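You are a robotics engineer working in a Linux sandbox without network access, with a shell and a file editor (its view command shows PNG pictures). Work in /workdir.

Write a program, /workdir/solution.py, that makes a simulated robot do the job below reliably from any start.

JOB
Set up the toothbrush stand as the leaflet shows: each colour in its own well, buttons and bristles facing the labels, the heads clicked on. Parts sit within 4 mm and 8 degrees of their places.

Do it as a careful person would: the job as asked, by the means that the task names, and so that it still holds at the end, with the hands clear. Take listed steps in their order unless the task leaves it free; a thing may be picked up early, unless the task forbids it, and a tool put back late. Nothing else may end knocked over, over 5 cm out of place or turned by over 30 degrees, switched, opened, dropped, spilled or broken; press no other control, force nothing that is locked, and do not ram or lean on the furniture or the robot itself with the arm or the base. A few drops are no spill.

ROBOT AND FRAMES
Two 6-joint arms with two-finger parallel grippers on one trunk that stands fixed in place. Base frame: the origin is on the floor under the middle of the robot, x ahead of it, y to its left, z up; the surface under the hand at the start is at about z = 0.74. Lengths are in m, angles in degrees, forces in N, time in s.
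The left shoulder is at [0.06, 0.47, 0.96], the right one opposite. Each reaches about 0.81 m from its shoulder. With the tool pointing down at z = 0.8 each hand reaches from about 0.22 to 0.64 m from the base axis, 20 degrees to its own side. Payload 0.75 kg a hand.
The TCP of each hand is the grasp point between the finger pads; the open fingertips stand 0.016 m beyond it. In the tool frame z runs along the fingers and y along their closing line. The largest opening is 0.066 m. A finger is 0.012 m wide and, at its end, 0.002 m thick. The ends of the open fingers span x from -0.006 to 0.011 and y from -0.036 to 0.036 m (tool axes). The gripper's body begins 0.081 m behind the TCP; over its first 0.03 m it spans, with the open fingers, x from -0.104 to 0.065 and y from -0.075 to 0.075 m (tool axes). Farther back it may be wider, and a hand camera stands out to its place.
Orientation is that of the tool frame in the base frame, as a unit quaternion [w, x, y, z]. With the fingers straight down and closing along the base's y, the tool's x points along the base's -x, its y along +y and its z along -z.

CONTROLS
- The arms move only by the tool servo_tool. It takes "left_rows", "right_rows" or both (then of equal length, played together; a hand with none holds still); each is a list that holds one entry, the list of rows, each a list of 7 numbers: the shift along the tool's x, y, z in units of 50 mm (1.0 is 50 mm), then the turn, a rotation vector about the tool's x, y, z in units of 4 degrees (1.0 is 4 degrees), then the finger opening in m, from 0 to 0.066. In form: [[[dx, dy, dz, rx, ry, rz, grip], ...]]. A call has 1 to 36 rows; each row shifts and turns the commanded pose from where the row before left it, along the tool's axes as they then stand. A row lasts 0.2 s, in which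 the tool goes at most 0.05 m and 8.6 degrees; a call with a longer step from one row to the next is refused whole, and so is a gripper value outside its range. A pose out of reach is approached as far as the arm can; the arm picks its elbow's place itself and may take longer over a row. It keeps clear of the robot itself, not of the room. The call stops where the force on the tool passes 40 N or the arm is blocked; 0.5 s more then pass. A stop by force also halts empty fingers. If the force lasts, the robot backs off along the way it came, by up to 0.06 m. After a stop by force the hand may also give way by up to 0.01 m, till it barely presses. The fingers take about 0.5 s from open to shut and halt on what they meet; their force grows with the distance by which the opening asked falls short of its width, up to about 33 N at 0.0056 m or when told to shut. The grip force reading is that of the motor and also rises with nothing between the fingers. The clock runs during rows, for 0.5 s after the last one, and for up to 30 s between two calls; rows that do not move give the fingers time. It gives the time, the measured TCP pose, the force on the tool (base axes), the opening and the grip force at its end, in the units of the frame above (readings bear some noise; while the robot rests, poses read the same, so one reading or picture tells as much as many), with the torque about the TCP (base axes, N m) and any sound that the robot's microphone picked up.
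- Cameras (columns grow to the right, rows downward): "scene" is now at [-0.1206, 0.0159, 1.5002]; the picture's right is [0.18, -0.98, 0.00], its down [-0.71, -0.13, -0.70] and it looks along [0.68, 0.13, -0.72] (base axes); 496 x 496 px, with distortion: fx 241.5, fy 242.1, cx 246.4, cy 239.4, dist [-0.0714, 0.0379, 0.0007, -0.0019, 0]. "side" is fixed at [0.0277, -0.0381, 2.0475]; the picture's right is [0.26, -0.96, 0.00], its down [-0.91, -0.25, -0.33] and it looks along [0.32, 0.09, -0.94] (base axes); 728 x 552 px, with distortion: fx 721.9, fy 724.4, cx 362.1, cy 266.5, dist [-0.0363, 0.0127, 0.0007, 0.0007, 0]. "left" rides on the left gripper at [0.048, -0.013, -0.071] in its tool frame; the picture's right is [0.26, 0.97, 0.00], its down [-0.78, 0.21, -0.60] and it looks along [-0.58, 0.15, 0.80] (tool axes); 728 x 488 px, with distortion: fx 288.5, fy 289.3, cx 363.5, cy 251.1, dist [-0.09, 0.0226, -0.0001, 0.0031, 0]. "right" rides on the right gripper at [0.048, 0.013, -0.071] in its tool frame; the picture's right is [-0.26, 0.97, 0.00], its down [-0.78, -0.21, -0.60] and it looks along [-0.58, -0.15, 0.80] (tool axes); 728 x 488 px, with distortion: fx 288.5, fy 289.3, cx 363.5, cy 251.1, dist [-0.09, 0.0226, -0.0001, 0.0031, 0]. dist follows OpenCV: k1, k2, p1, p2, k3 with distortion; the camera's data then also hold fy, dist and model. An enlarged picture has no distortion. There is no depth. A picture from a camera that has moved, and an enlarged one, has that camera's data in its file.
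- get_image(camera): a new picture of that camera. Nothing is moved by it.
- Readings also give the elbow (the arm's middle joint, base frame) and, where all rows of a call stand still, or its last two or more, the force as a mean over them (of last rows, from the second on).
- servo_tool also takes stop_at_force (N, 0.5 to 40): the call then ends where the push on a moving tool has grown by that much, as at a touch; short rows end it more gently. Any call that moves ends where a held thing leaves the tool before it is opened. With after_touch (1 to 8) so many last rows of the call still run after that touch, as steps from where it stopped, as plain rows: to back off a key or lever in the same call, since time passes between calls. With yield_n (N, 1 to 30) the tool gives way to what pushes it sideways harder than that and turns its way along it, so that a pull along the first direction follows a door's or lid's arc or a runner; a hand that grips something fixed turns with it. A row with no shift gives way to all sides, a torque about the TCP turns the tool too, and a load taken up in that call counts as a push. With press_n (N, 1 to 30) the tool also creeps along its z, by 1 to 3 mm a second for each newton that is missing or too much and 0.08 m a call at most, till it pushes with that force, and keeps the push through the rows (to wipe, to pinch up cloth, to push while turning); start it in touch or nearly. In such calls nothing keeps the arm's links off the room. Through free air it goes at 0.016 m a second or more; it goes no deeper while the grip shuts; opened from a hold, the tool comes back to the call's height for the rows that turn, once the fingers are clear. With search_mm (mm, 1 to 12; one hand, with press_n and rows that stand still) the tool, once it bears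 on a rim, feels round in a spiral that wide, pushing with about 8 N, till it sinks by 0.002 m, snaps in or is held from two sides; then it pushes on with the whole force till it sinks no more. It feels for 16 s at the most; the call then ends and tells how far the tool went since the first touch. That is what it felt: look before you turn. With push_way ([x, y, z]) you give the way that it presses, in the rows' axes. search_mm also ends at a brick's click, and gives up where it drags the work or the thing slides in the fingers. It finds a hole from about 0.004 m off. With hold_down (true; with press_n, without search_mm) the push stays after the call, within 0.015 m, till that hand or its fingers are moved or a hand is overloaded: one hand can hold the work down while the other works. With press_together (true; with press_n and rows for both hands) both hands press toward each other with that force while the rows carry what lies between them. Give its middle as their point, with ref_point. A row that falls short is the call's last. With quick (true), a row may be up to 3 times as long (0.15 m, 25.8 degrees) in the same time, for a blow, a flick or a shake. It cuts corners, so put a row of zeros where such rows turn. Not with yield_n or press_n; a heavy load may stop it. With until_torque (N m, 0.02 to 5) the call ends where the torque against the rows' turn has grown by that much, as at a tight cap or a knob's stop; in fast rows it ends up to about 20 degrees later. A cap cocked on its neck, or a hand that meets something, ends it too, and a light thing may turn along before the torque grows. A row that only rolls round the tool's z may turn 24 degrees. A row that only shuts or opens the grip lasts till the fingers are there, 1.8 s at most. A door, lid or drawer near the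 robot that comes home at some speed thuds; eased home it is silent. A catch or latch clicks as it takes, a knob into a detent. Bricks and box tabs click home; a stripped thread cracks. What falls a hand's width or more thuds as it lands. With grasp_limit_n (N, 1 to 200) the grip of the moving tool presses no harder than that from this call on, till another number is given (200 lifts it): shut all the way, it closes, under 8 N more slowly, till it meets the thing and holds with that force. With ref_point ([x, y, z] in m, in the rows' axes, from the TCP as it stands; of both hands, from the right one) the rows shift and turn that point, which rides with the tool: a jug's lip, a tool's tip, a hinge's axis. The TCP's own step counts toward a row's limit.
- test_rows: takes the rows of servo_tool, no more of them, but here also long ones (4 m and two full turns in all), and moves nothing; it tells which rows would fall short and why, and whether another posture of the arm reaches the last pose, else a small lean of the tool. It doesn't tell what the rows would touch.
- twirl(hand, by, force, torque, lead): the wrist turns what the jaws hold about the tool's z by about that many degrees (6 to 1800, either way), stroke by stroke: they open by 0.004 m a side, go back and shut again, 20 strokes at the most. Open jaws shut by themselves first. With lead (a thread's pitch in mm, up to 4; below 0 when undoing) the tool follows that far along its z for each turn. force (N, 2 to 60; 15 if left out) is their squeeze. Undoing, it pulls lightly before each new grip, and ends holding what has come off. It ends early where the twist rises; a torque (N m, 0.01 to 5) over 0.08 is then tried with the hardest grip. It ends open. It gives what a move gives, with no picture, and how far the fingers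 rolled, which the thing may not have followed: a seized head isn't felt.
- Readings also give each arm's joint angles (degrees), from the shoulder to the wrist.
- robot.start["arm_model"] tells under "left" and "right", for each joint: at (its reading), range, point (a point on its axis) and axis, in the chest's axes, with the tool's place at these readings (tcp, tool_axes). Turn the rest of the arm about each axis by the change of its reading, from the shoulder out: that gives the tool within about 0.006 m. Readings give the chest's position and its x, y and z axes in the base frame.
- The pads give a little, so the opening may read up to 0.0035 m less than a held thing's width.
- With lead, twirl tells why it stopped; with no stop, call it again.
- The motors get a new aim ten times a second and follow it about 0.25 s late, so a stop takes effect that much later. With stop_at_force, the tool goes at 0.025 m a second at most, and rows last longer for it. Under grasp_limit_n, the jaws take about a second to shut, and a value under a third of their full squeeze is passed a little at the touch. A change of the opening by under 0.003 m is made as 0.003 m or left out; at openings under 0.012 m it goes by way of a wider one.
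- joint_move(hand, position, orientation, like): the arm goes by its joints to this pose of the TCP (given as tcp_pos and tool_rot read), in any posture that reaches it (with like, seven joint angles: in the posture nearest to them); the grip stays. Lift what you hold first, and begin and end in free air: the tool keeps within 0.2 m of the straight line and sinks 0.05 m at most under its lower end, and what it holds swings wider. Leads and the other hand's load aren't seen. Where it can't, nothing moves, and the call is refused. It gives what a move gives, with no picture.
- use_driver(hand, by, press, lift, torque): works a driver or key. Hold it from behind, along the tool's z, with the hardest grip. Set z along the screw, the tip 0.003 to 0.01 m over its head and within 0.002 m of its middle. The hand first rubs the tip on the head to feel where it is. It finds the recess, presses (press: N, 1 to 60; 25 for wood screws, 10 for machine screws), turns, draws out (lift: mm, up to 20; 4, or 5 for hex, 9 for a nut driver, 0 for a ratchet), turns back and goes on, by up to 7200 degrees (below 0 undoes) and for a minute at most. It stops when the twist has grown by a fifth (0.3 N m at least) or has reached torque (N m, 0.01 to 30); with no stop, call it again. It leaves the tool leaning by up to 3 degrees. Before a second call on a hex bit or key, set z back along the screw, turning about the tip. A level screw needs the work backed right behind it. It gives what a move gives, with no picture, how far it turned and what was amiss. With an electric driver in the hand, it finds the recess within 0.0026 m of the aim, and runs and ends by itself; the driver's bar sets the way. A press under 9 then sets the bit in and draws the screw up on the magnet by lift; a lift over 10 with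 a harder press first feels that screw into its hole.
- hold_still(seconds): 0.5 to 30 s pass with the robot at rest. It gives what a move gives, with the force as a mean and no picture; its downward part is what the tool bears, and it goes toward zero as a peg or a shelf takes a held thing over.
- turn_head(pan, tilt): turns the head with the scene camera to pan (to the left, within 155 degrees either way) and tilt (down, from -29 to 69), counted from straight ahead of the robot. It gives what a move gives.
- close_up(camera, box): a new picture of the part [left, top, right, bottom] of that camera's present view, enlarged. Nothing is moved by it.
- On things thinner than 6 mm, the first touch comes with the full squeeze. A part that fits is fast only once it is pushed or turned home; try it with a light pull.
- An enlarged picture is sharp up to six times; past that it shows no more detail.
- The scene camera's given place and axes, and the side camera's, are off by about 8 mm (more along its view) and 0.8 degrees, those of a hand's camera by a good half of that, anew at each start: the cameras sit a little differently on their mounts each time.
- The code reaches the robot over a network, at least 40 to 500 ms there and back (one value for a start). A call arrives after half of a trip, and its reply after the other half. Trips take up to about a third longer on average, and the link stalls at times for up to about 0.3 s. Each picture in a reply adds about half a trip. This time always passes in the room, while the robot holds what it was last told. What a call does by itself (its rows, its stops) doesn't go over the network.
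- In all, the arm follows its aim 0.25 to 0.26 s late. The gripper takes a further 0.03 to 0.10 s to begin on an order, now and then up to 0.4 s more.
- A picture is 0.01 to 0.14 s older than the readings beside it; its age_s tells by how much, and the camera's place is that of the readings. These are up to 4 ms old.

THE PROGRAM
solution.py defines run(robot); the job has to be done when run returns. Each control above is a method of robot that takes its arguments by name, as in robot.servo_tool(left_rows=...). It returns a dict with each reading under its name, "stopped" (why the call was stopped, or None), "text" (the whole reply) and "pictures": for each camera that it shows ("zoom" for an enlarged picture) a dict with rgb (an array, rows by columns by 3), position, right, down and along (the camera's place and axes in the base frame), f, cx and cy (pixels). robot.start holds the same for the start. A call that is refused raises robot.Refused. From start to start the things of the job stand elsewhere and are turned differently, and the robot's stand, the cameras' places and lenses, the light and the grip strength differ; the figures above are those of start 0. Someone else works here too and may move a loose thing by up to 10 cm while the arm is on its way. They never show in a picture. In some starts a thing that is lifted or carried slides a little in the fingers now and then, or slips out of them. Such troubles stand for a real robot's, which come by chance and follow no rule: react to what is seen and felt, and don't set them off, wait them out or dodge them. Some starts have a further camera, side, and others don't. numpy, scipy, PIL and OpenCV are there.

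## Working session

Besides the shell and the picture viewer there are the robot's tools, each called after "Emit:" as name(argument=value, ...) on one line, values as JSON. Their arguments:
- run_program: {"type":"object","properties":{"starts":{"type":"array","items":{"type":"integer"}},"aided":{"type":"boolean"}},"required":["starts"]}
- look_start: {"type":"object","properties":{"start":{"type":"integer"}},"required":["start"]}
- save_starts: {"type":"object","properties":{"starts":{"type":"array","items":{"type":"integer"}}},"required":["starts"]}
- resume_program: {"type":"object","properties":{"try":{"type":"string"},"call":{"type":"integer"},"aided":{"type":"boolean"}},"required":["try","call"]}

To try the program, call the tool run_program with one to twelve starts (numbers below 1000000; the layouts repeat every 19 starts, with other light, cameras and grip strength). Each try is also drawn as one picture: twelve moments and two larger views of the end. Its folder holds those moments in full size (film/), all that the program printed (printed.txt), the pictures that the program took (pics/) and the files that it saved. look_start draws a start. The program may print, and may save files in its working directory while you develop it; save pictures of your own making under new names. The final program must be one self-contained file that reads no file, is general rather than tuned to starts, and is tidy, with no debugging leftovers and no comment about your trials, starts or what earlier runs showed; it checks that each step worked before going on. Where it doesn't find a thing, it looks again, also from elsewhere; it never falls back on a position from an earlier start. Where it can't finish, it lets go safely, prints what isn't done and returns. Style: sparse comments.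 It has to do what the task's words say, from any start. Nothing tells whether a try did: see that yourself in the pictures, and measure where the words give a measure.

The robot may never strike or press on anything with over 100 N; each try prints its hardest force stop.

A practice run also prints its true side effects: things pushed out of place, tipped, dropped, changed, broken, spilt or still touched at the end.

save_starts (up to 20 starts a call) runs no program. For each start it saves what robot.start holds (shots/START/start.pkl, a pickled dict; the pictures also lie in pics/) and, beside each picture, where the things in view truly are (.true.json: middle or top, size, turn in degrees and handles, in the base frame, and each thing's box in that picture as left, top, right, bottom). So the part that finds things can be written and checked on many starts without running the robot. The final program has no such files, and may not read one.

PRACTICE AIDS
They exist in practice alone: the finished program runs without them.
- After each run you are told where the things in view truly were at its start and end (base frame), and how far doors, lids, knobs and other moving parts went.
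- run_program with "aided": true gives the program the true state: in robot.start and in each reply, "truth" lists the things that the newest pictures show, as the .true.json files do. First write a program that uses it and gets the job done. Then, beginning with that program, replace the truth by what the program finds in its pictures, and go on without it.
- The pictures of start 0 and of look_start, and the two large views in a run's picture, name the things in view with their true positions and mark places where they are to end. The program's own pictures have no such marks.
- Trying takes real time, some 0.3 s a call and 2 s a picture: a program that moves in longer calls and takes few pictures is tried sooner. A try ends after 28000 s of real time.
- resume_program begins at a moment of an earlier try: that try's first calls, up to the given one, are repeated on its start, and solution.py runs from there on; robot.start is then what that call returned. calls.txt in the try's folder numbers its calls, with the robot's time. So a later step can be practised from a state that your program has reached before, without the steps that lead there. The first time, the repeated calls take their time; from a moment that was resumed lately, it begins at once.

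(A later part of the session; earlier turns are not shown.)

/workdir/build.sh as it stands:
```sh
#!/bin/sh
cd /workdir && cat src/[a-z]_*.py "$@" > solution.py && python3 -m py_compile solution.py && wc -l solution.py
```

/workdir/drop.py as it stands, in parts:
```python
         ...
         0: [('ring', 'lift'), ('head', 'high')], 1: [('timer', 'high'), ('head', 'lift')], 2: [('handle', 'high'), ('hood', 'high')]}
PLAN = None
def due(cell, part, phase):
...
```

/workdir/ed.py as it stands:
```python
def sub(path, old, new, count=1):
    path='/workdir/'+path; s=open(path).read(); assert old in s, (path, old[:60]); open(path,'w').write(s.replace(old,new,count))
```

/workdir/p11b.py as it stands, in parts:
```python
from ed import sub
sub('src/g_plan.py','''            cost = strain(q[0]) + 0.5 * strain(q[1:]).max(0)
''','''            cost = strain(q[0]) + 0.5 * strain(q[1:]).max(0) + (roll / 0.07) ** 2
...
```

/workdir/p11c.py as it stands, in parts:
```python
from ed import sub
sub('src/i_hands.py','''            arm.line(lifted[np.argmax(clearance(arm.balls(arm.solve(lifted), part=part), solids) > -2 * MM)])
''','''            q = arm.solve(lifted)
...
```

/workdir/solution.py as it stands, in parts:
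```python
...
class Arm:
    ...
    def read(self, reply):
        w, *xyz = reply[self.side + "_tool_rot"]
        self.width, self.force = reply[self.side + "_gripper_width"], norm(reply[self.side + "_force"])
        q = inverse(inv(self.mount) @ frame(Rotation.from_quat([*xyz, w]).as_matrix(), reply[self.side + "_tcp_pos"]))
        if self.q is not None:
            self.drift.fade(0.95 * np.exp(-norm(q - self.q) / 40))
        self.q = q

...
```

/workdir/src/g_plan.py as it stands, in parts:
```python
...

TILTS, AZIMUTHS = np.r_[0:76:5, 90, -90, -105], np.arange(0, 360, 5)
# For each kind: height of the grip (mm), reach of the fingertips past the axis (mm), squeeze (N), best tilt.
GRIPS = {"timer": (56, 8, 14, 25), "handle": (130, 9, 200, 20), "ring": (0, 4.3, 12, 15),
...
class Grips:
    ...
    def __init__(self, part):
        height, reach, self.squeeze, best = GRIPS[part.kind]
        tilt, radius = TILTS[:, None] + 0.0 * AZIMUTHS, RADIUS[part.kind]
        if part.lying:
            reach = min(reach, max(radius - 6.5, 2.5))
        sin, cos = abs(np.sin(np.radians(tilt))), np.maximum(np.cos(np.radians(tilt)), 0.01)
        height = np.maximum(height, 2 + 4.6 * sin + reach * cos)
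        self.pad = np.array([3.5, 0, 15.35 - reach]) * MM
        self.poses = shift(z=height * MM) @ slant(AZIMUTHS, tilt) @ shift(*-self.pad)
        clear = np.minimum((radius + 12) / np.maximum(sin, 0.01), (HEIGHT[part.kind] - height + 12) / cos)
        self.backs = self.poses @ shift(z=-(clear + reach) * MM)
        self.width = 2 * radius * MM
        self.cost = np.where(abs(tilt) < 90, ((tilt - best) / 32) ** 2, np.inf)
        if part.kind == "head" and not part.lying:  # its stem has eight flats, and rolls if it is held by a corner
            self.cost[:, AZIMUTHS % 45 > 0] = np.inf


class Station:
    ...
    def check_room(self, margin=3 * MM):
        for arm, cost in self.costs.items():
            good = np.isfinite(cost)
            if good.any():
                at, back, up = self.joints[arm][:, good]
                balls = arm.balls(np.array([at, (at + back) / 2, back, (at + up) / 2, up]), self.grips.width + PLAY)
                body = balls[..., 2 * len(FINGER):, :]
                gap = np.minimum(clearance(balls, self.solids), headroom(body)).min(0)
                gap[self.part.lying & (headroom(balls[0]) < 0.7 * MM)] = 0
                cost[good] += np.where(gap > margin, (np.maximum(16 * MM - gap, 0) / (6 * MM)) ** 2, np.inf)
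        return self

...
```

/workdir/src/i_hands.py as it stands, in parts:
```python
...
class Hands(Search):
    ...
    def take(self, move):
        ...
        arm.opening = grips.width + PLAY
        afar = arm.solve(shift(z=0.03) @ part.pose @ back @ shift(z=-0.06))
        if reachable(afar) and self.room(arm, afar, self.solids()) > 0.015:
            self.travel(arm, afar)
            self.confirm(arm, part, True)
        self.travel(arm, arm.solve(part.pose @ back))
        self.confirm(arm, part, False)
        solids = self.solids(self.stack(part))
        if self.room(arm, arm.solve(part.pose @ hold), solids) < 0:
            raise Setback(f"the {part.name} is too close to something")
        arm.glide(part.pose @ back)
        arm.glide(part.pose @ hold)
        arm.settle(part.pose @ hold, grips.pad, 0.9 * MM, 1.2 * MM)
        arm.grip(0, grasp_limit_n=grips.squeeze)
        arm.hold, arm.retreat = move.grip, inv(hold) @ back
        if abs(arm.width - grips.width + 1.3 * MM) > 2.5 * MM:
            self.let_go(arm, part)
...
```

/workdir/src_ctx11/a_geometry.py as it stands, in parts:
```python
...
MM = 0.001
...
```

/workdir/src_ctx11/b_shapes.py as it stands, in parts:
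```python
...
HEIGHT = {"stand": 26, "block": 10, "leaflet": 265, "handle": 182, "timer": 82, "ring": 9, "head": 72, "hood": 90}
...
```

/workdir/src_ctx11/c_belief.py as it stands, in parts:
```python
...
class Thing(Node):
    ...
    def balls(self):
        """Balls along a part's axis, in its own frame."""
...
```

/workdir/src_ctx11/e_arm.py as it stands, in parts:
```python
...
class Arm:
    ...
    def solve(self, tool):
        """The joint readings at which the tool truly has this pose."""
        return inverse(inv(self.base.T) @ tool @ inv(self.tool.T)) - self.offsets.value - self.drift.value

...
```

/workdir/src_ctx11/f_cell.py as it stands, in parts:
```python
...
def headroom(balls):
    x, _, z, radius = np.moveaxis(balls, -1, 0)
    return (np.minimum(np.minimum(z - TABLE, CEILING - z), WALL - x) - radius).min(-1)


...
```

```bash
cd /workdir && cat > p11d.py <<'E'
from ed import sub
sub('src/g_plan.py','''TILTS, AZIMUTHS = np.r_[0:76:5, 90, -90, -105], np.arange(0, 360, 5)
''','''# Tilts from 90 on serve to turn a fallen part; the last four of them take it at its other end.
TILTS, AZIMUTHS = np.r_[0:76:5, 90, -90, -105, 90, -90, -105, -125], np.arange(0, 360, 5)
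''')
sub('src/g_plan.py','''        height = np.maximum(height, 2 + 4.6 * sin + reach * cos)
''','''        other_end = min(HEIGHT[part.kind] - height, 2 * height)
        height = np.maximum(height, 2 + 4.6 * sin + reach * cos)
        height[-4:] = other_end
''')
sub('src/g_plan.py','''(headroom(balls[0]) < 0.7 * MM)''','''(headroom(balls[0]) < -0.3 * MM)''')
sub('src/i_hands.py','''arm.solve(part.pose @ hold), solids) < 0:''','''arm.solve(part.pose @ hold), solids) < -1.5 * MM * part.lying:''')
E
python3 p11d.py; sed -n '/^class Grips/,/^class Station/p' src/g_plan.py;  export OMP_NUM_THREADS=1 OPENBLAS_NUM_THREADS=1; (timeout 570 python3 dry2.py 15 21 27 41 47 57 10 > d2a.txt 2>&1 &  timeout 570 python3 dry2.py 22 24 40 56 60 80 86 > d2b.txt 2>&1; wait); cat d2a.txt d2b.txt | grep -v "not in truth" | cut -c1-230
```

```text
class Grips:
    """All the ways to hold a part, by tilt and azimuth: the tool's pose in the part's frame."""

    def __init__(self, part):
        height, reach, self.squeeze, best = GRIPS[part.kind]
        tilt, radius = TILTS[:, None] + 0.0 * AZIMUTHS, RADIUS[part.kind]
        if part.lying:
            reach = min(reach, max(radius - 6.5, 2.5))
        sin, cos = abs(np.sin(np.radians(tilt))), np.maximum(np.cos(np.radians(tilt)), 0.01)
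        other_end = min(HEIGHT[part.kind] - height, 2 * height)
        height = np.maximum(height, 2 + 4.6 * sin + reach * cos)
        height[-4:] = other_end
        self.pad = np.array([3.5, 0, 15.35 - reach]) * MM
        self.poses = shift(z=height * MM) @ slant(AZIMUTHS, tilt) @ shift(*-self.pad)
        clear = np.minimum((radius + 12) / np.maximum(sin, 0.01), (HEIGHT[part.kind] - height + 12) / cos)
        self.backs = self.poses @ shift(z=-(clear + reach) * MM)
        self.width = 2 * radius * MM
        self.cost = np.where(abs(tilt) < 90, ((tilt - best) / 32) ** 2, np.inf)
        if part.kind == "head" and not part.lying:  # its stem has eight flats, and rolls if it is held by a corner
            self.cost[:, AZIMUTHS % 45 > 0] = np.inf


class Station:
OK   15 L15 head at [0.44 0.01] dir 351 gap 26 head l t-105 c1 via[0.46 0.45] TURN|head l t50 c7 via[0.48 0.46]|head l t35 c1 gap 12.9 cpu 27
FAIL 21 L2 head at [0.57 0.02] dir 353 gap 8 !the head cannot be gripped|!the head cannot be gripped|!the head cannot be gripped|!the head cannot be gripped|!the head cannot be gripped|!the head cannot be gripped|!the head cannot 
OK   27 L8 head at [ 0.44 -0.17] dir 109 gap 9 head r t90 c8 via[ 0.3  -0.29] TURN|head r t55 c1 gap 12.9 cpu 5
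FAIL 41 L3 hood at [0.5  0.14] dir 126 gap 2 !the hood cannot be gripped|!the hood cannot be gripped|!the hood cannot be gripped|!the hood cannot be gripped|!the hood cannot be gripped|!the hood cannot be gripped|!the hood cannot 
OK   47 L9 head at [0.48 0.05] dir 220 gap 27 head l t90 c3 via[0.45 0.46] TURN|head l t50 c7 via[0.48 0.46]|head l t30 c1 gap 12.5 cpu 25
OK   57 L0 head at [ 0.39 -0.16] dir 324 gap 19 head r t-105 c1 via[ 0.42 -0.27] TURN|head r t50 c7 via[ 0.4 -0.3]|head r t40 c0 gap 12.9 cpu 11
FAIL 10 L10 hood at [ 0.51 -0.04] dir 116 gap 16 !the hood cannot be gripped|!the hood cannot be gripped|!the hood cannot be gripped|!the hood cannot be gripped|!the hood cannot be gripped|!the hood cannot be gripped|!the hood can
OK   22 L3 handle at [0.62 0.38] dir 356 gap 66 hand l t90 c0 via[0.27 0.38] TURN|hand l t50 c6 via[0.4  0.38]|hand l t15 c0 gap 10.8 cpu 7
FAIL 24 L5 handle at [0.55 0.23] dir 329 gap 1 ring l t15 c5 via[ 0.36 -0.06]|!the green handle cannot be gripped|!the green handle cannot be gripped|!the green handle cannot be gripped|!the green handle cannot be gripped|!the gre
FAIL 40 L2 head at [0.57 0.02] dir 332 gap 18 !the head cannot be gripped|!the head cannot be gripped|!the head cannot be gripped|!the head cannot be gripped|!the head cannot be gripped|!the head cannot be gripped|!the head cannot
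FAIL 56 L18 head at [0.32 0.08] dir 103 gap 2 hood l t30 c5 via[0.48 0.34]|!the head cannot be gripped|!the head cannot be gripped|!the head cannot be gripped|!the head cannot be gripped|!the head cannot be gripped|!the head canno
OK   60 L3 handle at [0.43 0.31] dir 198 gap 10 hand l t-125 c1 via[0.28 0.55] TURN|hand l t50 c7 via[0.4  0.38]|hand l t15 c0 gap 10.8 cpu 8
OK   80 L4 head at [ 0.5  -0.07] dir 352 gap 23 head r t-125 c5 via[0.38 0.11] TURN|head l t50 c3 gap 12.7 cpu 7
FAIL 86 L10 timer at [ 0.61 -0.1 ] dir 133 gap 48 hood r t30 c5 via[ 0.28 -0.06]|!the timer cannot be gripped|!the timer cannot be gripped|!the timer cannot be gripped|!the timer cannot be gripped|!the timer cannot be gripped|!the
```

```bash
cd /workdir; cat src/b_shapes.py
```

```text
# ---------------------------------------------------------------- shapes
# Sizes are in mm, with the origin in the middle of a thing's foot and its front towards -y.
# An outline has a row for each edge point: place, tangent, outward direction, paint, gain.

def tint(*rgb):
    return unit(np.array(rgb) - np.mean(rgb))


PAINT = {"pink": tint(165, 80, 120), "blue": tint(30, 85, 160), "green": tint(35, 125, 50),
         "orange": tint(150, 75, 20), "wood": tint(180, 140, 85), "clear": tint(95, 108, 114),
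         "light": unit([1, 1, 1]), "dark": -unit([1, 1, 1]), "plain": np.zeros(3)}
COLOURS = ("pink", "blue", "green")
WELLS = (-78, -26, 26, 78)
WELL_Y, WELL_FLOOR, TIMER_FLOOR, STAND_TOP = 4, 6, 10, 26
LABEL_HALF, LABEL_FRONT, LABEL_BACK, LABEL_Z = 19.88, -33.45, -20.55, 26.5
PEGS, BLOCK_TOP = (-45, 0, 45), 10
SHOULDER, COLLAR, HEAD_SEAT, SHAFT_TIP = 150, 158, 159, 182
HEAD_TRAVEL = 14 * MM
LEAFLET_SLOPE = turn(0, -28)


def edge_rows(points, tangent, outward, paint):
    rows = np.ones((len(points), 13))
    for k, column in enumerate((points, tangent, outward, PAINT[paint])):
        rows[:, 3 * k:3 * k + 3] = column
    return rows


def line(a, b, outward, paint, step=5.0):
    a, b = np.array(a, float), np.array(b, float)
    count = max(1, round(norm(b - a) / step))
    return edge_rows(a + (b - a) * (np.arange(count)[:, None] + 0.5) / count, b - a, outward, paint)


def rectangle(x0, x1, y0, y1, z, paint, step=5.0):
    return np.vstack([line((x0, y, z), (x1, y, z), way * Y, paint, step) for y, way in ((y0, -1), (y1, 1))]
                     + [line((x, y0, z), (x, y1, z), way * X, paint, step) for x, way in ((x0, -1), (x1, 1))])


def moved(T, rows):
    rows = rows.copy()
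    rows[:, :9] = (rows[:, :9].reshape(-1, 3) @ T[:3, :3].T).reshape(-1, 9)
    rows[:, :3] += T[:3, 3]
    return rows


def spokes(angles):
    return np.c_[np.cos(angles), np.sin(angles), np.zeros(len(angles))]


def lathe(eye, profile, step):
    """Silhouette and paint borders of a body turned about z; profile: (radius, z, paint up to the next)."""
    corners = np.array([p[:2] for p in profile], float)
    along = unit(np.diff(corners, axis=0))
    normals = along[:, ::-1] * [1, -1]
    distance, towards = max(norm(eye[:2]), 1e-6), np.arctan2(eye[1], eye[0])
    angles = np.radians(np.arange(7.5, 360, 15))
    out = spokes(towards + angles)
    facing = (normals[:, :1] * (distance * np.cos(angles) - corners[:-1, :1])
              + normals[:, 1:] * (eye[2] - corners[:-1, 1:]))
    rows = [np.empty((0, 13))]
    for i, (r, z, paint) in enumerate(profile[:-1]):
        if paint is None:
            continue
        (r2, z2), (nr, nz) = corners[i + 1], normals[i]
        cosine = (r - nz * (eye[2] - z) / nr) / distance if nr > 1e-6 else 2
        if abs(cosine) < 1 and abs(z2 - z) > 2:
            for side in spokes(towards + np.arccos(cosine) * np.array([-1, 1])):
                rows.append(line(side * r + Z * z, side * r2 + Z * z2, side * nr + Z * nz, paint, step))
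        before = profile[i - 1][2] if i else None
        if before is None:
            continue
        points, tangent = out * r + Z * z, np.cross(Z, out)
        if along[i - 1] @ normals[i] > 0.1:
            rim = (facing[i - 1] * facing[i] < 0) & (np.arange(len(out)) % (1 + (r < 7)) == 0)
            mixed = normals[i - 1] * abs(facing[i])[:, None] + normals[i] * abs(facing[i - 1])[:, None]
            rows.append(edge_rows(points, tangent, out * mixed[:, :1] + Z * mixed[:, 1:], paint)[rim])
        elif before != paint:
            seen = np.minimum(facing[i - 1], facing[i]) > 0.25 * distance
            way, colour = (1, before) if paint == "plain" else (-1, paint)
            rows.append(edge_rows(points, tangent, way * Z, colour)[seen])
    return np.vstack(rows)


def slab(eye, half_x, half_y, bottom, top, corner, fillet, paint, step):
    """Silhouette of a flat box with rounded edges, along its straight stretches."""
    rows = []
    for out, half, length in ((X, half_x, half_y), (-X, half_x, half_y), (Y, half_y, half_x), (-Y, half_y, half_x)):
        along = np.cross(Z, out)
        near = eye @ out > half
        centre = out * (half - fillet) + Z * (bottom + fillet if near else top - fillet)
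        normal = unit(np.cross(along, eye - centre))
        normal *= np.sign(normal @ (out + (-Z if near else Z)))
        middle, reach = centre + normal * fillet, along * (length - corner)
        rows.append(line(middle - reach, middle + reach, normal, paint, step))
    return np.vstack(rows)


def stand_outline(eye, _):
    rows = [slab(eye, 112, 40, 2.9, STAND_TOP, 13, 0.5, "light", 8)]
    for x in WELLS:
        rows.append(rectangle(x - LABEL_HALF, x + LABEL_HALF, LABEL_FRONT, LABEL_BACK, LABEL_Z, "dark", 5.5))
        out = spokes(np.arctan2(eye[1] - WELL_Y, eye[0] - x) + np.radians(np.linspace(-65, 65, 9)))
        radius = 13.35 if x == WELLS[3] else 15.1
        rows.append(edge_rows(out * radius + [x, WELL_Y, STAND_TOP], np.cross(Z, out), out, "dark"))
    return np.vstack(rows)


def block_outline(eye, _):
    return slab(eye, 70, 22, 0, BLOCK_TOP, 4, 1, "wood", 5)


def leaflet_outline(*_):
    board = rectangle(-210, 210, 0, 297, 0, "light", 20)
    return moved(shift(y=-96) @ LEAFLET_SLOPE @ turn(0, 90), board)


def handle_outline(eye, handle):
    colour = handle.colour
    rows = [lathe(eye, [(0, 0, "plain"), (13, 0, "plain"), (14, 1, "plain"), (14.05, 29.1, colour), (13.3, 71, colour),
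                        (14.05, 119.1, "plain"), (14, 149.2, "plain"), (13.4, 149.8, "plain"), (6, 149.8, "plain"),
                        (6, 156, None), (2.5, 158, "plain"), (2.5, 178.5, "plain"), (1.25, 182, "plain"),
                        (0, 182, None)], 3.5)]
    for side in (-1, 1):
        if handle.faced and unit((eye - [4.7 * side, -14, 0])[:2]) @ unit([0.35 * side, -1]) > 0.45:
            rows += [line((4.73 * side, -13.55, 94), (4.73 * side, -13.55, 111), -side * X, colour, 2.5),
                     line((0.65 * side, -14.8, 99), (0.65 * side, -14.8, 105), side * X, "dark", 2),
                     line((2.57 * side, -14.1, 125), (2.57 * side, -14.1, 137), side * X, "dark", 4)]
    return np.vstack(rows)


def timer_outline(eye, _):
    return lathe(eye, [(0, 0, "orange"), (12.05, 0, "orange"), (12.05, 22, "orange"), (11.8, 22, "plain"),
                       (11.8, 72, "orange"), (12.05, 72, "orange"), (12.05, 81.2, "orange"), (11.3, 82, "orange"),
                       (0, 82, None)], 2.5)


def ring_outline(eye, ring):
    colour = ring.colour
    return lathe(eye, [(6.45, 0, colour), (11.47, 0.1, colour), (11.47, 8.3, colour), (10.9, 8.85, colour),
                       (7.75, 8.85, "plain"), (6.45, 7.55, "plain"), (6.45, 0, None)], 2.0)


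def head_outline(eye, _):
    stem = lathe(eye, [(0, 0, "plain"), (7.05, 0, "plain"), (7.05, 22.9, "plain"), (4, 34.3, "plain"),
                       (3.2, 57, None)], 2.0)
    T = shift(z=65.2) @ turn(0, 90)
    disc = lathe(apply(inv(T), eye), [(0, -3.1, "plain"), (5.25, -3.1, "plain"), (6.5, -1.85, "plain"),
                                      (6.5, 2.5, "plain"), (5.2, 2.5, "blue"), (5.2, 9, "blue"), (0, 9, None)], 2.0)
    return np.vstack([stem, moved(T, disc)])


def sleeve(eye, radius, height, paint):
    """The arcs of a thin, open band that stand out against what is behind it."""
    angles = np.radians(np.arange(7.5, 360, 15))
    out, rows = spokes(np.arctan2(eye[1], eye[0]) + angles), []
    for z, way in ((0, -1), (height, 1)):
        climb = 2 * radius * np.cos(angles) * way * (eye[2] - z) / max(norm(eye[:2]), 1e-6)
        shown = ((climb < 0) | (climb > height + 1)) & (abs(np.cos(angles)) > 0.2)
        rows.append(edge_rows(out * radius + Z * z, np.cross(Z, out), way * Z, paint)[shown])
    return np.vstack(rows)


def hood_outline(eye, hood):
    """A grey band and a clear wall. To be found they have to show their tint; on the bare table they are faint."""
    band, wall = ("plain", "plain") if hood.found else ("dark", "clear")
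    band = sleeve(eye, 14.28, 6.65, band)
    wall = lathe(eye, [(14.15, 7.5, wall), (14.15, 87, wall), (11.55, 90, wall), (0, 90, None)], 3.0)
    band[:, 12], wall[:, 12] = (2.0, 4.5) if not hood.found else (2.5, 2.5) if hood.loose else (1.3, 1.3)
    return np.vstack([band, wall])


def finger_outline(opening):
    rows = []
    for side in (-1, 1):
        tip, heel = np.array([8.06, side * opening / 2, 15.35]), np.array([-1.6, side * (opening / 2 - 0.2), 14.9])
        outer = tip + side * 1.76 * Y
        rows += [line(tip, heel, Z, "dark", 1.2),
                 line(heel, heel + 30 * np.array([-0.374, side * 0.107, -1]), -X - side * Y, "dark", 1.2),
                 line(outer, outer + 25 * np.array([0.197, side * 0.448, -1]), Z + side * Y, "dark", 1.2)]
    return np.vstack(rows)


def prism(half_x, half_y, corner, low, high, T=np.eye(4)):
    """An upright solid with a rounded rectangle for its section."""
    T = T @ shift(z=(low + high) / 2)
    T[:3, 3] *= MM
    return T, np.array([half_x - corner, half_y - corner, (high - low) / 2, corner]) * MM


def rod(radius, low, high):
    return prism(radius, radius, radius, low, high)


OUTLINES = {"stand": stand_outline, "block": block_outline, "leaflet": leaflet_outline, "handle": handle_outline,
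            "timer": timer_outline, "ring": ring_outline, "head": head_outline, "hood": hood_outline}
SOLIDS = {
    "stand": [prism(112, 40, 12, 0, STAND_TOP)],
    "block": [prism(70, 22, 1, 0, BLOCK_TOP)] + [prism(2.5, 2.5, 2.5, 10, 20, shift(x=x)) for x in PEGS],
    "leaflet": [prism(210, 20, 1, 0, 297, shift(y=-96) @ LEAFLET_SLOPE @ shift(y=20))],
    "handle": [rod(13.7, 0, SHOULDER), rod(6, SHOULDER, COLLAR), rod(2.5, COLLAR, SHAFT_TIP)],
    "timer": [rod(12, 0, 82)],
    "ring": [rod(11.5, 0, 9)],
    "head": [rod(7, 0, 23), rod(3.5, 23, 59), prism(5.6, 5.6, 5.6, -3, 9, shift(z=65.2) @ turn(0, 90))],
    "hood": [rod(14, 0, 90)],
}
HEIGHT = {"stand": 26, "block": 10, "leaflet": 265, "handle": 182, "timer": 82, "ring": 9, "head": 72, "hood": 90}
RADIUS = {"handle": 14, "timer": 12, "ring": 11.5, "head": 7, "hood": 14}
THINNEST = {"handle": 7, "timer": 22, "ring": 19, "head": 6.5, "hood": 24}
```

```bash
cd /workdir && python3 - <<'E'
from ed import sub
sub('src/g_plan.py','HEIGHT[part.kind] - height, 2 * height)','HEIGHT[part.kind] - height, 1.3 * height)')
E
awk 'length>120' src/*.py; python3 - <<'E'
s=open('/workdir/drop.py').read()
a=s.index('DROPS = '); b=s.index('PLAN = None')
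s=s[:a]+"""DROPS = {11: [('handle', 'way'), ('hood', 'high')], 13: [('handle', 'high'), ('head', 'way')], 18: [('handle', 'way'), ('timer', 'high')],
         2: [('handle', 'high'), ('hood', 'way')], 12: [('handle', 'high'), ('ring', 'high')], 14: [('handle', 'way'), ('head', 'high')],
         3: [('handle', 'high'), ('hood', 'high')], 5: [('handle', 'way'), ('head', 'way')]}
"""+s[b:]
open('/workdir/drop.py','w').write(s)
E
./build.sh dev.py drop.py
```

```text
2336 solution.py
```

Emit:
run_program(starts=[201,202,203,204,208,211,212,214], aided=true)

```text
start 201: the program ran to its end; ended at 1835 s after 1086 calls; force stops 0; side effects: none; picture: runs/035_start201/film.png
truly, at the start (base frame, m): toothbrush stand middle [0.385, 0.136, 0.753], turned -103.0 degrees; pink brush handle middle [0.469, 0.434, 0.831], turned -111.0 degrees; pink ring middle [0.525, 0.176, 0.744], turned 28.0 degrees; brush hood middle [0.317, -0.143, 0.785], turned 107.0 degrees; blue brush handle middle [0.482, 0.515, 0.831], turned -123.0 degrees; blue ring middle [0.481, 0.06, 0.744], turned 2.0 degrees; brush hood middle [0.598, 0.136, 0.785], turned 29.0 degrees; green brush handle middle [0.507, 0.272, 0.831], turned -79.0 degrees; green ring middle [0.535, 0.386, 0.744], turned -111.0 degrees; brush hood middle [0.601, -0.042, 0.785], turned 89.0 degrees; sand timer middle [0.488, 0.118, 0.781], turned -110.0 degrees; brush head middle [0.471, -0.036, 0.786], turned -108.0 degrees; brush head middle [0.457, -0.079, 0.786], turned -108.0 degrees; brush head middle [0.443, -0.122, 0.786], turned -108.0 degrees; peg block middle [0.458, -0.08, 0.75], turned -108.0 degrees; toothbrush stand leaflet middle [0.781, 0.198, 0.873], turned -93.0 degrees
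truly, at the end (base frame, m): toothbrush stand middle [0.385, 0.136, 0.753], turned -103.0 degrees; pink brush handle middle [0.406, 0.211, 0.837], turned -103.0 degrees; pink ring middle [0.407, 0.21, 0.9], turned 20.0 degrees; brush hood middle [0.382, 0.109, 0.941], turned 167.0 degrees; blue brush handle middle [0.395, 0.16, 0.837], turned -105.0 degrees; blue ring middle [0.395, 0.16, 0.9], turned 161.0 degrees; brush hood middle [0.406, 0.21, 0.941], turned 17.0 degrees; green brush handle middle [0.383, 0.109, 0.837], turned -103.0 degrees; green ring middle [0.383, 0.109, 0.9], turned -152.0 degrees; brush hood middle [0.396, 0.16, 0.941], turned 83.0 degrees; sand timer middle [0.372, 0.059, 0.791], turned -122.0 degrees; brush head middle [0.382, 0.109, 0.941], turned -103.0 degrees; brush head middle [0.405, 0.211, 0.941], turned -102.0 degrees; brush head middle [0.394, 0.161, 0.941], turned -105.0 degrees
  DROP pink handle way call 133
Setback: the pink handle is not where it was
  LOSE pink handle call 137 pic 35
Setback: no way for the left arm
  DROP hood high call 830
Setback: the hood is not where it was
  LOSE hood call 834 pic 153
Done.
real 1443 cpu 217 calls 1086 pics 196 sim 1835

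start 202: the program ran to its end; ended at 2176 s after 1094 calls; force stops 0; side effects: none; picture: runs/035_start202/film.png
truly, at the start (base frame, m): toothbrush stand middle [0.43, 0.112, 0.753], turned 165.0 degrees; pink brush handle middle [0.407, 0.302, 0.831], turned -58.0 degrees; pink ring middle [0.22, 0.261, 0.744], turned 77.0 degrees; brush hood middle [0.518, -0.109, 0.785], turned -18.0 degrees; blue brush handle middle [0.545, 0.329, 0.831], turned -110.0 degrees; blue ring middle [0.293, -0.017, 0.744], turned -122.0 degrees; brush hood middle [0.374, -0.129, 0.785], turned 0.0 degrees; green brush handle middle [0.408, 0.228, 0.831], turned -81.0 degrees; green ring middle [0.257, 0.208, 0.744], turned 13.0 degrees; brush hood middle [0.52, -0.246, 0.785], turned -93.0 degrees; sand timer middle [0.243, -0.025, 0.781], turned -68.0 degrees; brush head middle [0.443, -0.037, 0.786], turned -99.0 degrees; brush head middle [0.436, -0.082, 0.786], turned -99.0 degrees; brush head middle [0.429, -0.126, 0.786], turned -99.0 degrees; peg block middle [0.437, -0.082, 0.75], turned -99.0 degrees; toothbrush stand leaflet middle [0.693, 0.066, 0.873], turned -87.0 degrees
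truly, at the end (base frame, m): toothbrush stand middle [0.43, 0.112, 0.753], turned 165.0 degrees; pink brush handle middle [0.504, 0.088, 0.837], turned 164.0 degrees; pink ring middle [0.504, 0.089, 0.9], turned -134.0 degrees; brush hood middle [0.403, 0.114, 0.941], turned 69.0 degrees; blue brush handle middle [0.454, 0.101, 0.837], turned 161.0 degrees; blue ring middle [0.454, 0.101, 0.9], turned -94.0 degrees; brush hood middle [0.504, 0.089, 0.941], turned 59.0 degrees; green brush handle middle [0.404, 0.115, 0.837], turned 165.0 degrees; green ring middle [0.404, 0.115, 0.9], turned 132.0 degrees; brush hood middle [0.454, 0.102, 0.941], turned -149.0 degrees; sand timer middle [0.354, 0.128, 0.791], turned -168.0 degrees; brush head middle [0.505, 0.089, 0.941], turned 166.0 degrees; brush head middle [0.454, 0.102, 0.941], turned 163.0 degrees; brush head middle [0.404, 0.116, 0.941], turned 167.0 degrees
  DROP pink handle high call 136
Setback: the pink handle is not where it was
  LOSE pink handle call 140 pic 34
  DROP pink ring high call 455
Setback: the pink ring is not where it was
  LOSE pink ring call 459 pic 90
Done.
real 1503 cpu 202 calls 1088 pics 198 sim 2175

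start 203: the program ran to its end; ended at 1756 s after 1079 calls; force stops 0; side effects: none; picture: runs/035_start203/film.png
truly, at the start (base frame, m): toothbrush stand middle [0.532, 0.112, 0.753], turned -70.0 degrees; pink brush handle middle [0.567, 0.366, 0.831], turned -50.0 degrees; pink ring middle [0.429, 0.281, 0.744], turned -106.0 degrees; brush hood middle [0.453, -0.229, 0.785], turned -3.0 degrees; blue brush handle middle [0.568, 0.482, 0.831], turned -75.0 degrees; blue ring middle [0.362, 0.303, 0.744], turned 4.0 degrees; brush hood middle [0.267, 0.238, 0.785], turned 35.0 degrees; green brush handle middle [0.424, 0.331, 0.831], turned -113.0 degrees; green ring middle [0.353, 0.48, 0.744], turned 77.0 degrees; brush hood middle [0.424, -0.051, 0.785], turned -128.0 degrees; sand timer middle [0.351, 0.084, 0.781], turned 138.0 degrees; brush head middle [0.311, -0.022, 0.786], turned -116.0 degrees; brush head middle [0.291, -0.062, 0.786], turned -116.0 degrees; brush head middle [0.271, -0.102, 0.786], turned -116.0 degrees; peg block middle [0.292, -0.062, 0.75], turned -116.0 degrees
truly, at the end (base frame, m): toothbrush stand middle [0.532, 0.112, 0.753], turned -70.0 degrees; pink brush handle middle [0.509, 0.186, 0.837], turned -71.0 degrees; pink ring middle [0.509, 0.187, 0.9], turned 33.0 degrees; brush hood middle [0.509, 0.186, 0.941], turned -107.0 degrees; blue brush handle middle [0.527, 0.138, 0.837], turned -69.0 degrees; blue ring middle [0.527, 0.138, 0.9], turned 135.0 degrees; brush hood middle [0.527, 0.137, 0.941], turned 160.0 degrees; green brush handle middle [0.544, 0.089, 0.837], turned -70.0 degrees; green ring middle [0.544, 0.089, 0.9], turned 164.0 degrees; brush hood middle [0.544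, 0.089, 0.941], turned -117.0 degrees; sand timer middle [0.562, 0.039, 0.791], turned -72.0 degrees; brush head middle [0.543, 0.088, 0.941], turned -73.0 degrees; brush head middle [0.526, 0.137, 0.941], turned -71.0 degrees; brush head middle [0.509, 0.186, 0.941], turned -69.0 degrees
  DROP green handle high call 212
Setback: the green handle is not where it was
  LOSE green handle call 216 pic 42
  DROP head way call 631
Setback: the head is not where it was
  LOSE head call 635 pic 115
Done.
real 1510 cpu 324 calls 1079 pics 191 sim 1756

start 204: the program ran to its end; ended at 2498 s after 1340 calls; force stops 0; side effects: none; picture: runs/035_start204/film.png
truly, at the start (base frame, m): toothbrush stand middle [0.413, 0.121, 0.753], turned 169.0 degrees; pink brush handle middle [0.409, 0.317, 0.831], turned -106.0 degrees; pink ring middle [0.593, 0.47, 0.744], turned -153.0 degrees; brush hood middle [0.548, 0.288, 0.785], turned -91.0 degrees; blue brush handle middle [0.357, 0.386, 0.831], turned -89.0 degrees; blue ring middle [0.481, -0.042, 0.744], turned -145.0 degrees; brush hood middle [0.469, 0.23, 0.785], turned -134.0 degrees; green brush handle middle [0.473, 0.294, 0.831], turned -108.0 degrees; green ring middle [0.44, 0.467, 0.744], turned -54.0 degrees; brush hood middle [0.455, 0.013, 0.785], turned 67.0 degrees; sand timer middle [0.555, -0.144, 0.781], turned 121.0 degrees; brush head middle [0.34, -0.075, 0.786], turned -52.0 degrees; brush head middle [0.367, -0.11, 0.786], turned -52.0 degrees; brush head middle [0.395, -0.146, 0.786], turned -52.0 degrees; peg block middle [0.368, -0.109, 0.75], turned -52.0 degrees; toothbrush stand leaflet middle [0.745, 0.113, 0.873], turned -96.0 degrees
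truly, at the end (base frame, m): toothbrush stand middle [0.413, 0.121, 0.753], turned 169.0 degrees; pink brush handle middle [0.489, 0.102, 0.837], turned 167.0 degrees; pink ring middle [0.489, 0.101, 0.9], turned 176.0 degrees; brush hood middle [0.489, 0.101, 0.941], turned -124.0 degrees; blue brush handle middle [0.438, 0.112, 0.837], turned 168.0 degrees; blue ring middle [0.438, 0.111, 0.9], turned 173.0 degrees; brush hood middle [0.437, 0.111, 0.941], turned -1.0 degrees; green brush handle middle [0.387, 0.122, 0.837], turned 166.0 degrees; green ring middle [0.387, 0.122, 0.9], turned 133.0 degrees; brush hood middle [0.387, 0.122, 0.941], turned 9.0 degrees; sand timer middle [0.336, 0.132, 0.791], turned 149.0 degrees; brush head middle [0.489, 0.103, 0.941], turned 167.0 degrees; brush head middle [0.438, 0.113, 0.941], turned 169.0 degrees; brush head middle [0.387, 0.123, 0.941], turned 170.0 degrees
  DROP pink handle way call 137
Setback: the pink handle is not where it was
  LOSE pink handle call 141 pic 34
  LOSE blue handle call 145 pic 36
Setback: the blue handle faces another way
Setback: the pink ring is not where it was
  LOSE pink ring call 659 pic 146
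  DROP head high call 872
Setback: the head is not where it was
  LOSE head call 876 pic 185
Done.
real 1736 cpu 255 calls 1340 pics 267 sim 2498

start 208: the program ran to its end; ended at 2412 s after 1123 calls; force stops 21, the hardest at 44 N; side effects: none; picture: runs/035_start208/film.png
truly, at the start (base frame, m): toothbrush stand middle [0.379, 0.086, 0.753], turned -88.0 degrees; pink brush handle middle [0.36, 0.315, 0.831], turned -61.0 degrees; pink ring middle [0.502, 0.473, 0.744], turned -80.0 degrees; brush hood middle [0.58, 0.157, 0.785], turned 51.0 degrees; blue brush handle middle [0.483, 0.34, 0.831], turned -128.0 degrees; blue ring middle [0.477, 0.283, 0.744], turned -124.0 degrees; brush hood middle [0.28, 0.056, 0.785], turned -51.0 degrees; green brush handle middle [0.493, 0.192, 0.831], turned -101.0 degrees; green ring middle [0.55, 0.281, 0.744], turned 125.0 degrees; brush hood middle [0.509, 0.111, 0.785], turned 128.0 degrees; sand timer middle [0.541, -0.181, 0.781], turned -78.0 degrees; brush head middle [0.42, -0.09, 0.786], turned -126.0 degrees; brush head middle [0.394, -0.126, 0.786], turned -126.0 degrees; brush head middle [0.368, -0.163, 0.786], turned -126.0 degrees; peg block middle [0.395, -0.127, 0.75], turned -126.0 degrees; toothbrush stand leaflet middle [0.748, 0.185, 0.873], turned -95.0 degrees
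truly, at the end (base frame, m): toothbrush stand middle [0.378, 0.085, 0.753], turned -88.0 degrees; pink brush handle middle [0.379, 0.164, 0.837], turned -87.0 degrees; pink ring middle [0.502, 0.473, 0.744], turned -80.0 degrees; brush hood middle [0.583, 0.158, 0.785], turned 50.0 degrees; blue brush handle middle [0.381, 0.112, 0.837], turned -87.0 degrees; blue ring middle [0.477, 0.283, 0.744], turned -124.0 degrees; brush hood middle [0.28, 0.056, 0.785], turned -51.0 degrees; green brush handle middle [0.529, -0.084, 0.754], turned 15.0 degrees; green ring middle [0.55, 0.281, 0.744], turned 125.0 degrees; brush hood middle [0.526, 0.104, 0.785], turned 128.0 degrees; sand timer middle [0.386, 0.007, 0.791], turned -87.0 degrees; brush head middle [0.42, -0.09, 0.786], turned -126.0 degrees; brush head middle [0.394, -0.126, 0.786], turned -126.0 degrees; brush head middle [0.368, -0.163, 0.786], turned -126.0 degrees
40 N (the readings are from after the stop); the commanded pose is now the mea
  STOP 897 stopped (left hand): the force on the tool passed its limit at 40 N (the readings are from after the stop); the commanded pose is now the measured one
  STOP 904 stopped in row 4 (left hand): the force on the tool passed its limit at 40 N (the readings are from after the stop); the commanded pose is now the mea
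Setback: the left hand met something
  STOP 921 stopped in row 5 (left hand): the force on the tool passed its limit at 40 N (the readings are from after the stop); the commanded pose is now the mea
Setback: the left hand met something
  STOP 955 stopped (left hand): the force on the tool passed its limit at 40 N (the readings are from after the stop); the commanded pose is now the measured one
Setback: the left hand met something
  STOP 976 stopped in row 2 (left hand): the force on the tool passed its limit at 40 N (the readings are from after the stop); the commanded pose is now the mea
Setback: the left hand met something
Setback: no way for the left arm
  STOP 987 stopped in row 5 (left hand): the force on the tool passed its limit at 41 N (the readings are from after the stop); the commanded pose is now the mea
  STOP 988 stopped in row 4 (left hand): the force on the tool passed its limit at 40 N (the readings are from after the stop); the commanded pose is now the mea
Setback: the left arm was stopped on its way
  STOP 1004 stopped in row 5 (left hand): the force on the tool passed its limit at 41 N (the readings are from after the stop); the commanded pose is now the mea
Setback: the left hand met something
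  STOP 1013 stopped in row 5 (left hand): the force on the tool passed its limit at 41 N (the readings are from after the stop); the commanded pose is now the mea
  STOP 1014 stopped in row 6 (left hand): the force on the tool passed its limit at 40 N (the readings are from after the stop); the commanded pose is now the mea
Setback: the left arm was stopped on its way
  STOP 1102 stopped in row 2 (left hand): the force on the tool changed by as much as was asked; the commanded pose now lies on the row's line, as far along as th
Not done: green handle on the stand, pink ring on the pink handle, blue ring on the blue handle, green ring on the green handle, head on the pink handle, head on the blue handle, head on the green handle, hood on the pink handle, hood on the blue handle, hood on the green handle
real 1764 cpu 350 calls 1108 pics 235 sim 2412

start 211: the program ran to its end; ended at 2226 s after 1227 calls; force stops 0; side effects: none; picture: runs/035_start211/film.png
truly, at the start (base frame, m): toothbrush stand middle [0.5, 0.169, 0.753], turned 112.0 degrees; pink brush handle middle [0.635, 0.349, 0.831], turned -82.0 degrees; pink ring middle [0.588, 0.364, 0.744], turned -148.0 degrees; brush hood middle [0.301, 0.164, 0.785], turned 172.0 degrees; blue brush handle middle [0.479, 0.342, 0.831], turned -73.0 degrees; blue ring middle [0.357, 0.115, 0.744], turned 2.0 degrees; brush hood middle [0.301, 0.087, 0.785], turned -68.0 degrees; green brush handle middle [0.637, 0.234, 0.831], turned -74.0 degrees; green ring middle [0.267, 0.291, 0.744], turned 121.0 degrees; brush hood middle [0.583, -0.2, 0.785], turned 164.0 degrees; sand timer middle [0.497, -0.232, 0.781], turned 128.0 degrees; brush head middle [0.502, -0.008, 0.786],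 turned -93.0 degrees; brush head middle [0.5, -0.053, 0.786], turned -93.0 degrees; brush head middle [0.497, -0.098, 0.786], turned -93.0 degrees; peg block middle [0.501, -0.053, 0.75], turned -93.0 degrees
truly, at the end (base frame, m): toothbrush stand middle [0.5, 0.169, 0.753], turned 112.0 degrees; pink brush handle middle [0.525, 0.095, 0.837], turned 112.0 degrees; pink ring middle [0.525, 0.095, 0.9], turned 17.0 degrees; brush hood middle [0.525, 0.095, 0.941], turned 40.0 degrees; blue brush handle middle [0.506, 0.143, 0.837], turned 113.0 degrees; blue ring middle [0.506, 0.143, 0.9], turned 163.0 degrees; brush hood middle [0.507, 0.143, 0.941], turned 19.0 degrees; green brush handle middle [0.486, 0.191, 0.837], turned 111.0 degrees; green ring middle [0.487, 0.191, 0.9], turned 138.0 degrees; brush hood middle [0.487, 0.192, 0.941], turned 91.0 degrees; sand timer middle [0.468, 0.24, 0.791], turned -40.0 degrees; brush head middle [0.487, 0.192, 0.941], turned 112.0 degrees; brush head middle [0.506, 0.143, 0.941], turned 113.0 degrees; brush head middle [0.526, 0.095, 0.941], turned 112.0 degrees
  DROP pink handle high call 177
Setback: the pink handle is not where it was
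  LOSE pink handle call 181 pic 44
  LOSE pink ring call 185 pic 46
Setback: the pink handle faces another way
  DROP hood way call 971
Setback: the hood is not where it was
  LOSE hood call 981 pic 185
Done.
real 1596 cpu 221 calls 1227 pics 230 sim 2225

start 212: the program ran to its end; ended at 2388 s after 1313 calls; force stops 0; side effects: none; picture: runs/035_start212/film.png
truly, at the start (base frame, m): toothbrush stand middle [0.436, 0.224, 0.753], turned -175.0 degrees; pink brush handle middle [0.394, 0.401, 0.831], turned -88.0 degrees; pink ring middle [0.3, 0.311, 0.744], turned 177.0 degrees; brush hood middle [0.5, -0.184, 0.785], turned 96.0 degrees; blue brush handle middle [0.539, 0.36, 0.831], turned -114.0 degrees; blue ring middle [0.238, 0.245, 0.744], turned -93.0 degrees; brush hood middle [0.348, 0.083, 0.785], turned -5.0 degrees; green brush handle middle [0.484, 0.333, 0.831], turned -61.0 degrees; green ring middle [0.391, 0.495, 0.744], turned -79.0 degrees; brush hood middle [0.518, 0.133, 0.785], turned -69.0 degrees; sand timer middle [0.258, 0.072, 0.781], turned -114.0 degrees; brush head middle [0.301, -0.049, 0.786], turned -88.0 degrees; brush head middle [0.303, -0.094, 0.786], turned -88.0 degrees; brush head middle [0.305, -0.139, 0.786], turned -88.0 degrees; peg block middle [0.304, -0.094, 0.75], turned -88.0 degrees; toothbrush stand leaflet middle [0.708, 0.039, 0.873], turned -93.0 degrees
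truly, at the end (base frame, m): toothbrush stand middle [0.436, 0.224, 0.753], turned -175.0 degrees; pink brush handle middle [0.514, 0.226, 0.837], turned -175.0 degrees; pink ring middle [0.514, 0.226, 0.9], turned 61.0 degrees; brush hood middle [0.41, 0.217, 0.941], turned 115.0 degrees; blue brush handle middle [0.462, 0.222, 0.837], turned -179.0 degrees; blue ring middle [0.462, 0.222, 0.9], turned 71.0 degrees; brush hood middle [0.513, 0.225, 0.941], turned -94.0 degrees; green brush handle middle [0.41, 0.218, 0.837], turned -176.0 degrees; green ring middle [0.41, 0.217, 0.9], turned 106.0 degrees; brush hood middle [0.463, 0.223, 0.941], turned -137.0 degrees; sand timer middle [0.359, 0.213, 0.791], turned -94.0 degrees; brush head middle [0.514, 0.227, 0.941], turned -175.0 degrees; brush head middle [0.462, 0.223, 0.941], turned -176.0 degrees; brush head middle [0.41, 0.219, 0.941], turned -176.0 degrees
  DROP pink handle high call 133
Setback: the pink handle is not where it was
  LOSE pink handle call 137 pic 34
  LOSE green handle call 141 pic 36
Setback: the green handle faces another way
  DROP hood high call 1064
Setback: the hood is not where it was
  LOSE hood call 1068 pic 216
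Done.
real 1648 cpu 237 calls 1313 pics 262 sim 2387

start 214: the program ran to its end; ended at 3407 s after 1455 calls; force stops 0; side effects: none; picture: runs/035_start214/film.png
truly, at the start (base frame, m): toothbrush stand middle [0.467, 0.193, 0.753], turned 161.0 degrees; pink brush handle middle [0.516, 0.387, 0.831], turned -71.0 degrees; pink ring middle [0.409, 0.362, 0.744], turned -16.0 degrees; brush hood middle [0.457, -0.155, 0.785], turned 21.0 degrees; blue brush handle middle [0.487, 0.465, 0.831], turned -79.0 degrees; blue ring middle [0.282, 0.288, 0.744], turned 108.0 degrees; brush hood middle [0.656, 0.093, 0.785], turned -13.0 degrees; green brush handle middle [0.516, 0.303, 0.831], turned -81.0 degrees; green ring middle [0.569, 0.433, 0.744], turned -56.0 degrees; brush hood middle [0.574, -0.158, 0.785], turned -44.0 degrees; sand timer middle [0.512, 0.077, 0.781], turned 93.0 degrees; brush head middle [0.583, 0.032, 0.786], turned -95.0 degrees; brush head middle [0.579, -0.013, 0.786], turned -95.0 degrees; brush head middle [0.576, -0.057, 0.786], turned -95.0 degrees; peg block middle [0.58, -0.013, 0.75], turned -95.0 degrees
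truly, at the end (base frame, m): toothbrush stand middle [0.467, 0.193, 0.753], turned 161.0 degrees; pink brush handle middle [0.539, 0.164, 0.837], turned 162.0 degrees; pink ring middle [0.539, 0.165, 0.9], turned 98.0 degrees; brush hood middle [0.457, -0.155, 0.785], turned 21.0 degrees; blue brush handle middle [0.49, 0.181, 0.837], turned 161.0 degrees; blue ring middle [0.49, 0.181, 0.9], turned -129.0 degrees; brush hood middle [0.294, -0.18, 0.785], turned -58.0 degrees; green brush handle middle [0.441, 0.197, 0.837], turned 164.0 degrees; green ring middle [0.441, 0.198, 0.9], turned -87.0 degrees; brush hood middle [0.574, -0.158, 0.785], turned -44.0 degrees; sand timer middle [0.391, 0.214, 0.791], turned -28.0 degrees; brush head middle [0.562, 0.009, 0.755], turned -48.0 degrees; brush head middle [0.54, 0.165, 0.941], turned 161.0 degrees; brush head middle [0.49, 0.181, 0.941], turned 162.0 degrees
etback: the head is not where it was
  LOSE head call 1307 pic 279
Setback: the head is not where it was
  LOSE head call 1318 pic 285
Setback: the head is not where it was
  LOSE head call 1329 pic 291
Setback: the head is not where it was
  LOSE head call 1340 pic 297
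Setback: the head is not where it was
  LOSE head call 1351 pic 303
Setback: the head is not where it was
  LOSE head call 1362 pic 309
Setback: the head is not where it was
  LOSE head call 1373 pic 315
Setback: the head is not where it was
  LOSE head call 1384 pic 321
Setback: the head is not where it was
  LOSE head call 1395 pic 327
Setback: the head is not where it was
  LOSE head call 1406 pic 333
Setback: the head is not where it was
  LOSE head call 1417 pic 339
Setback: the head is not where it was
  LOSE head call 1428 pic 345
Setback: the head is not where it was
  LOSE head call 1439 pic 351
Setback: the head is not where it was
  LOSE head call 1450 pic 357
          but=[part], floor=CRUISE)
  File "solution.py", line 1197, in peer
    self.travel(arm, q)
    ~~~~~~~~~~~^^^^^^^^
  File "solution.py", line 1151, in travel
    if not any(arm.follow(self.route(arm, q), 0.03 if arm.part else 0.042) for _ in range(2)):
           ~~~^^^^^^^^^^^^^^^^^^^^^^^^^^^^^^^^^^^^^^^^^^^^^^^^^^^^^^^^^^^^^^^^^^^^^^^^^^^^^^^
  File "solution.py", line 1151, in <genexpr>
    if not any(arm.follow(self.route(arm, q), 0.03 if arm.part else 0.042) for _ in range(2)):
               ~~~~~~~~~~^^^^^^^^^^^^^^^^^^^^^^^^^^^^^^^^^^^^^^^^^^^^^^^^^
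  File "solution.py", line 896, in follow
    return self.send(aims, **options)
           ~~~~~~~~~^^^^^^^^^^^^^^^^^
  File "solution.py", line 856, in send
    if not self.drive("servo_tool", **{self.side + "_rows": [rows[first:first + 36]]}, **options):
           ~~~~~~~~~~^^^^^^^^^^^^^^^^^^^^^^^^^^^^^^^^^^^^^^^^^^^^^^^^^^^^^^^^^^^^^^^^^^^^^^^^^^^^
  File "solution.py", line 2220, in dev_drive
    try: return _drive(self, control, **k)
                ~~~~~~^^^^^^^^^^^^^^^^^^^^
  File "solution.py", line 861, in drive
    stopped = self.cell.call(control, **arguments)["stopped"]
              ~~~~~~~~~~~~~~^^^^^^^^^^^^^^^^^^^^^^
  File "solution.py", line 1009, in call
    reply = getattr(self.robot, control)(**arguments)
  File "solution.py", line 2268, in f
    if time.time() - T_BEGIN > 5400: raise SystemExit('watchdog')
                                     ^^^^^^^^^^^^^^^^^^^^^^^^^^^^
SystemExit: watchdog

real 5476 cpu 3638 calls 1455 pics 363 sim 3404
```

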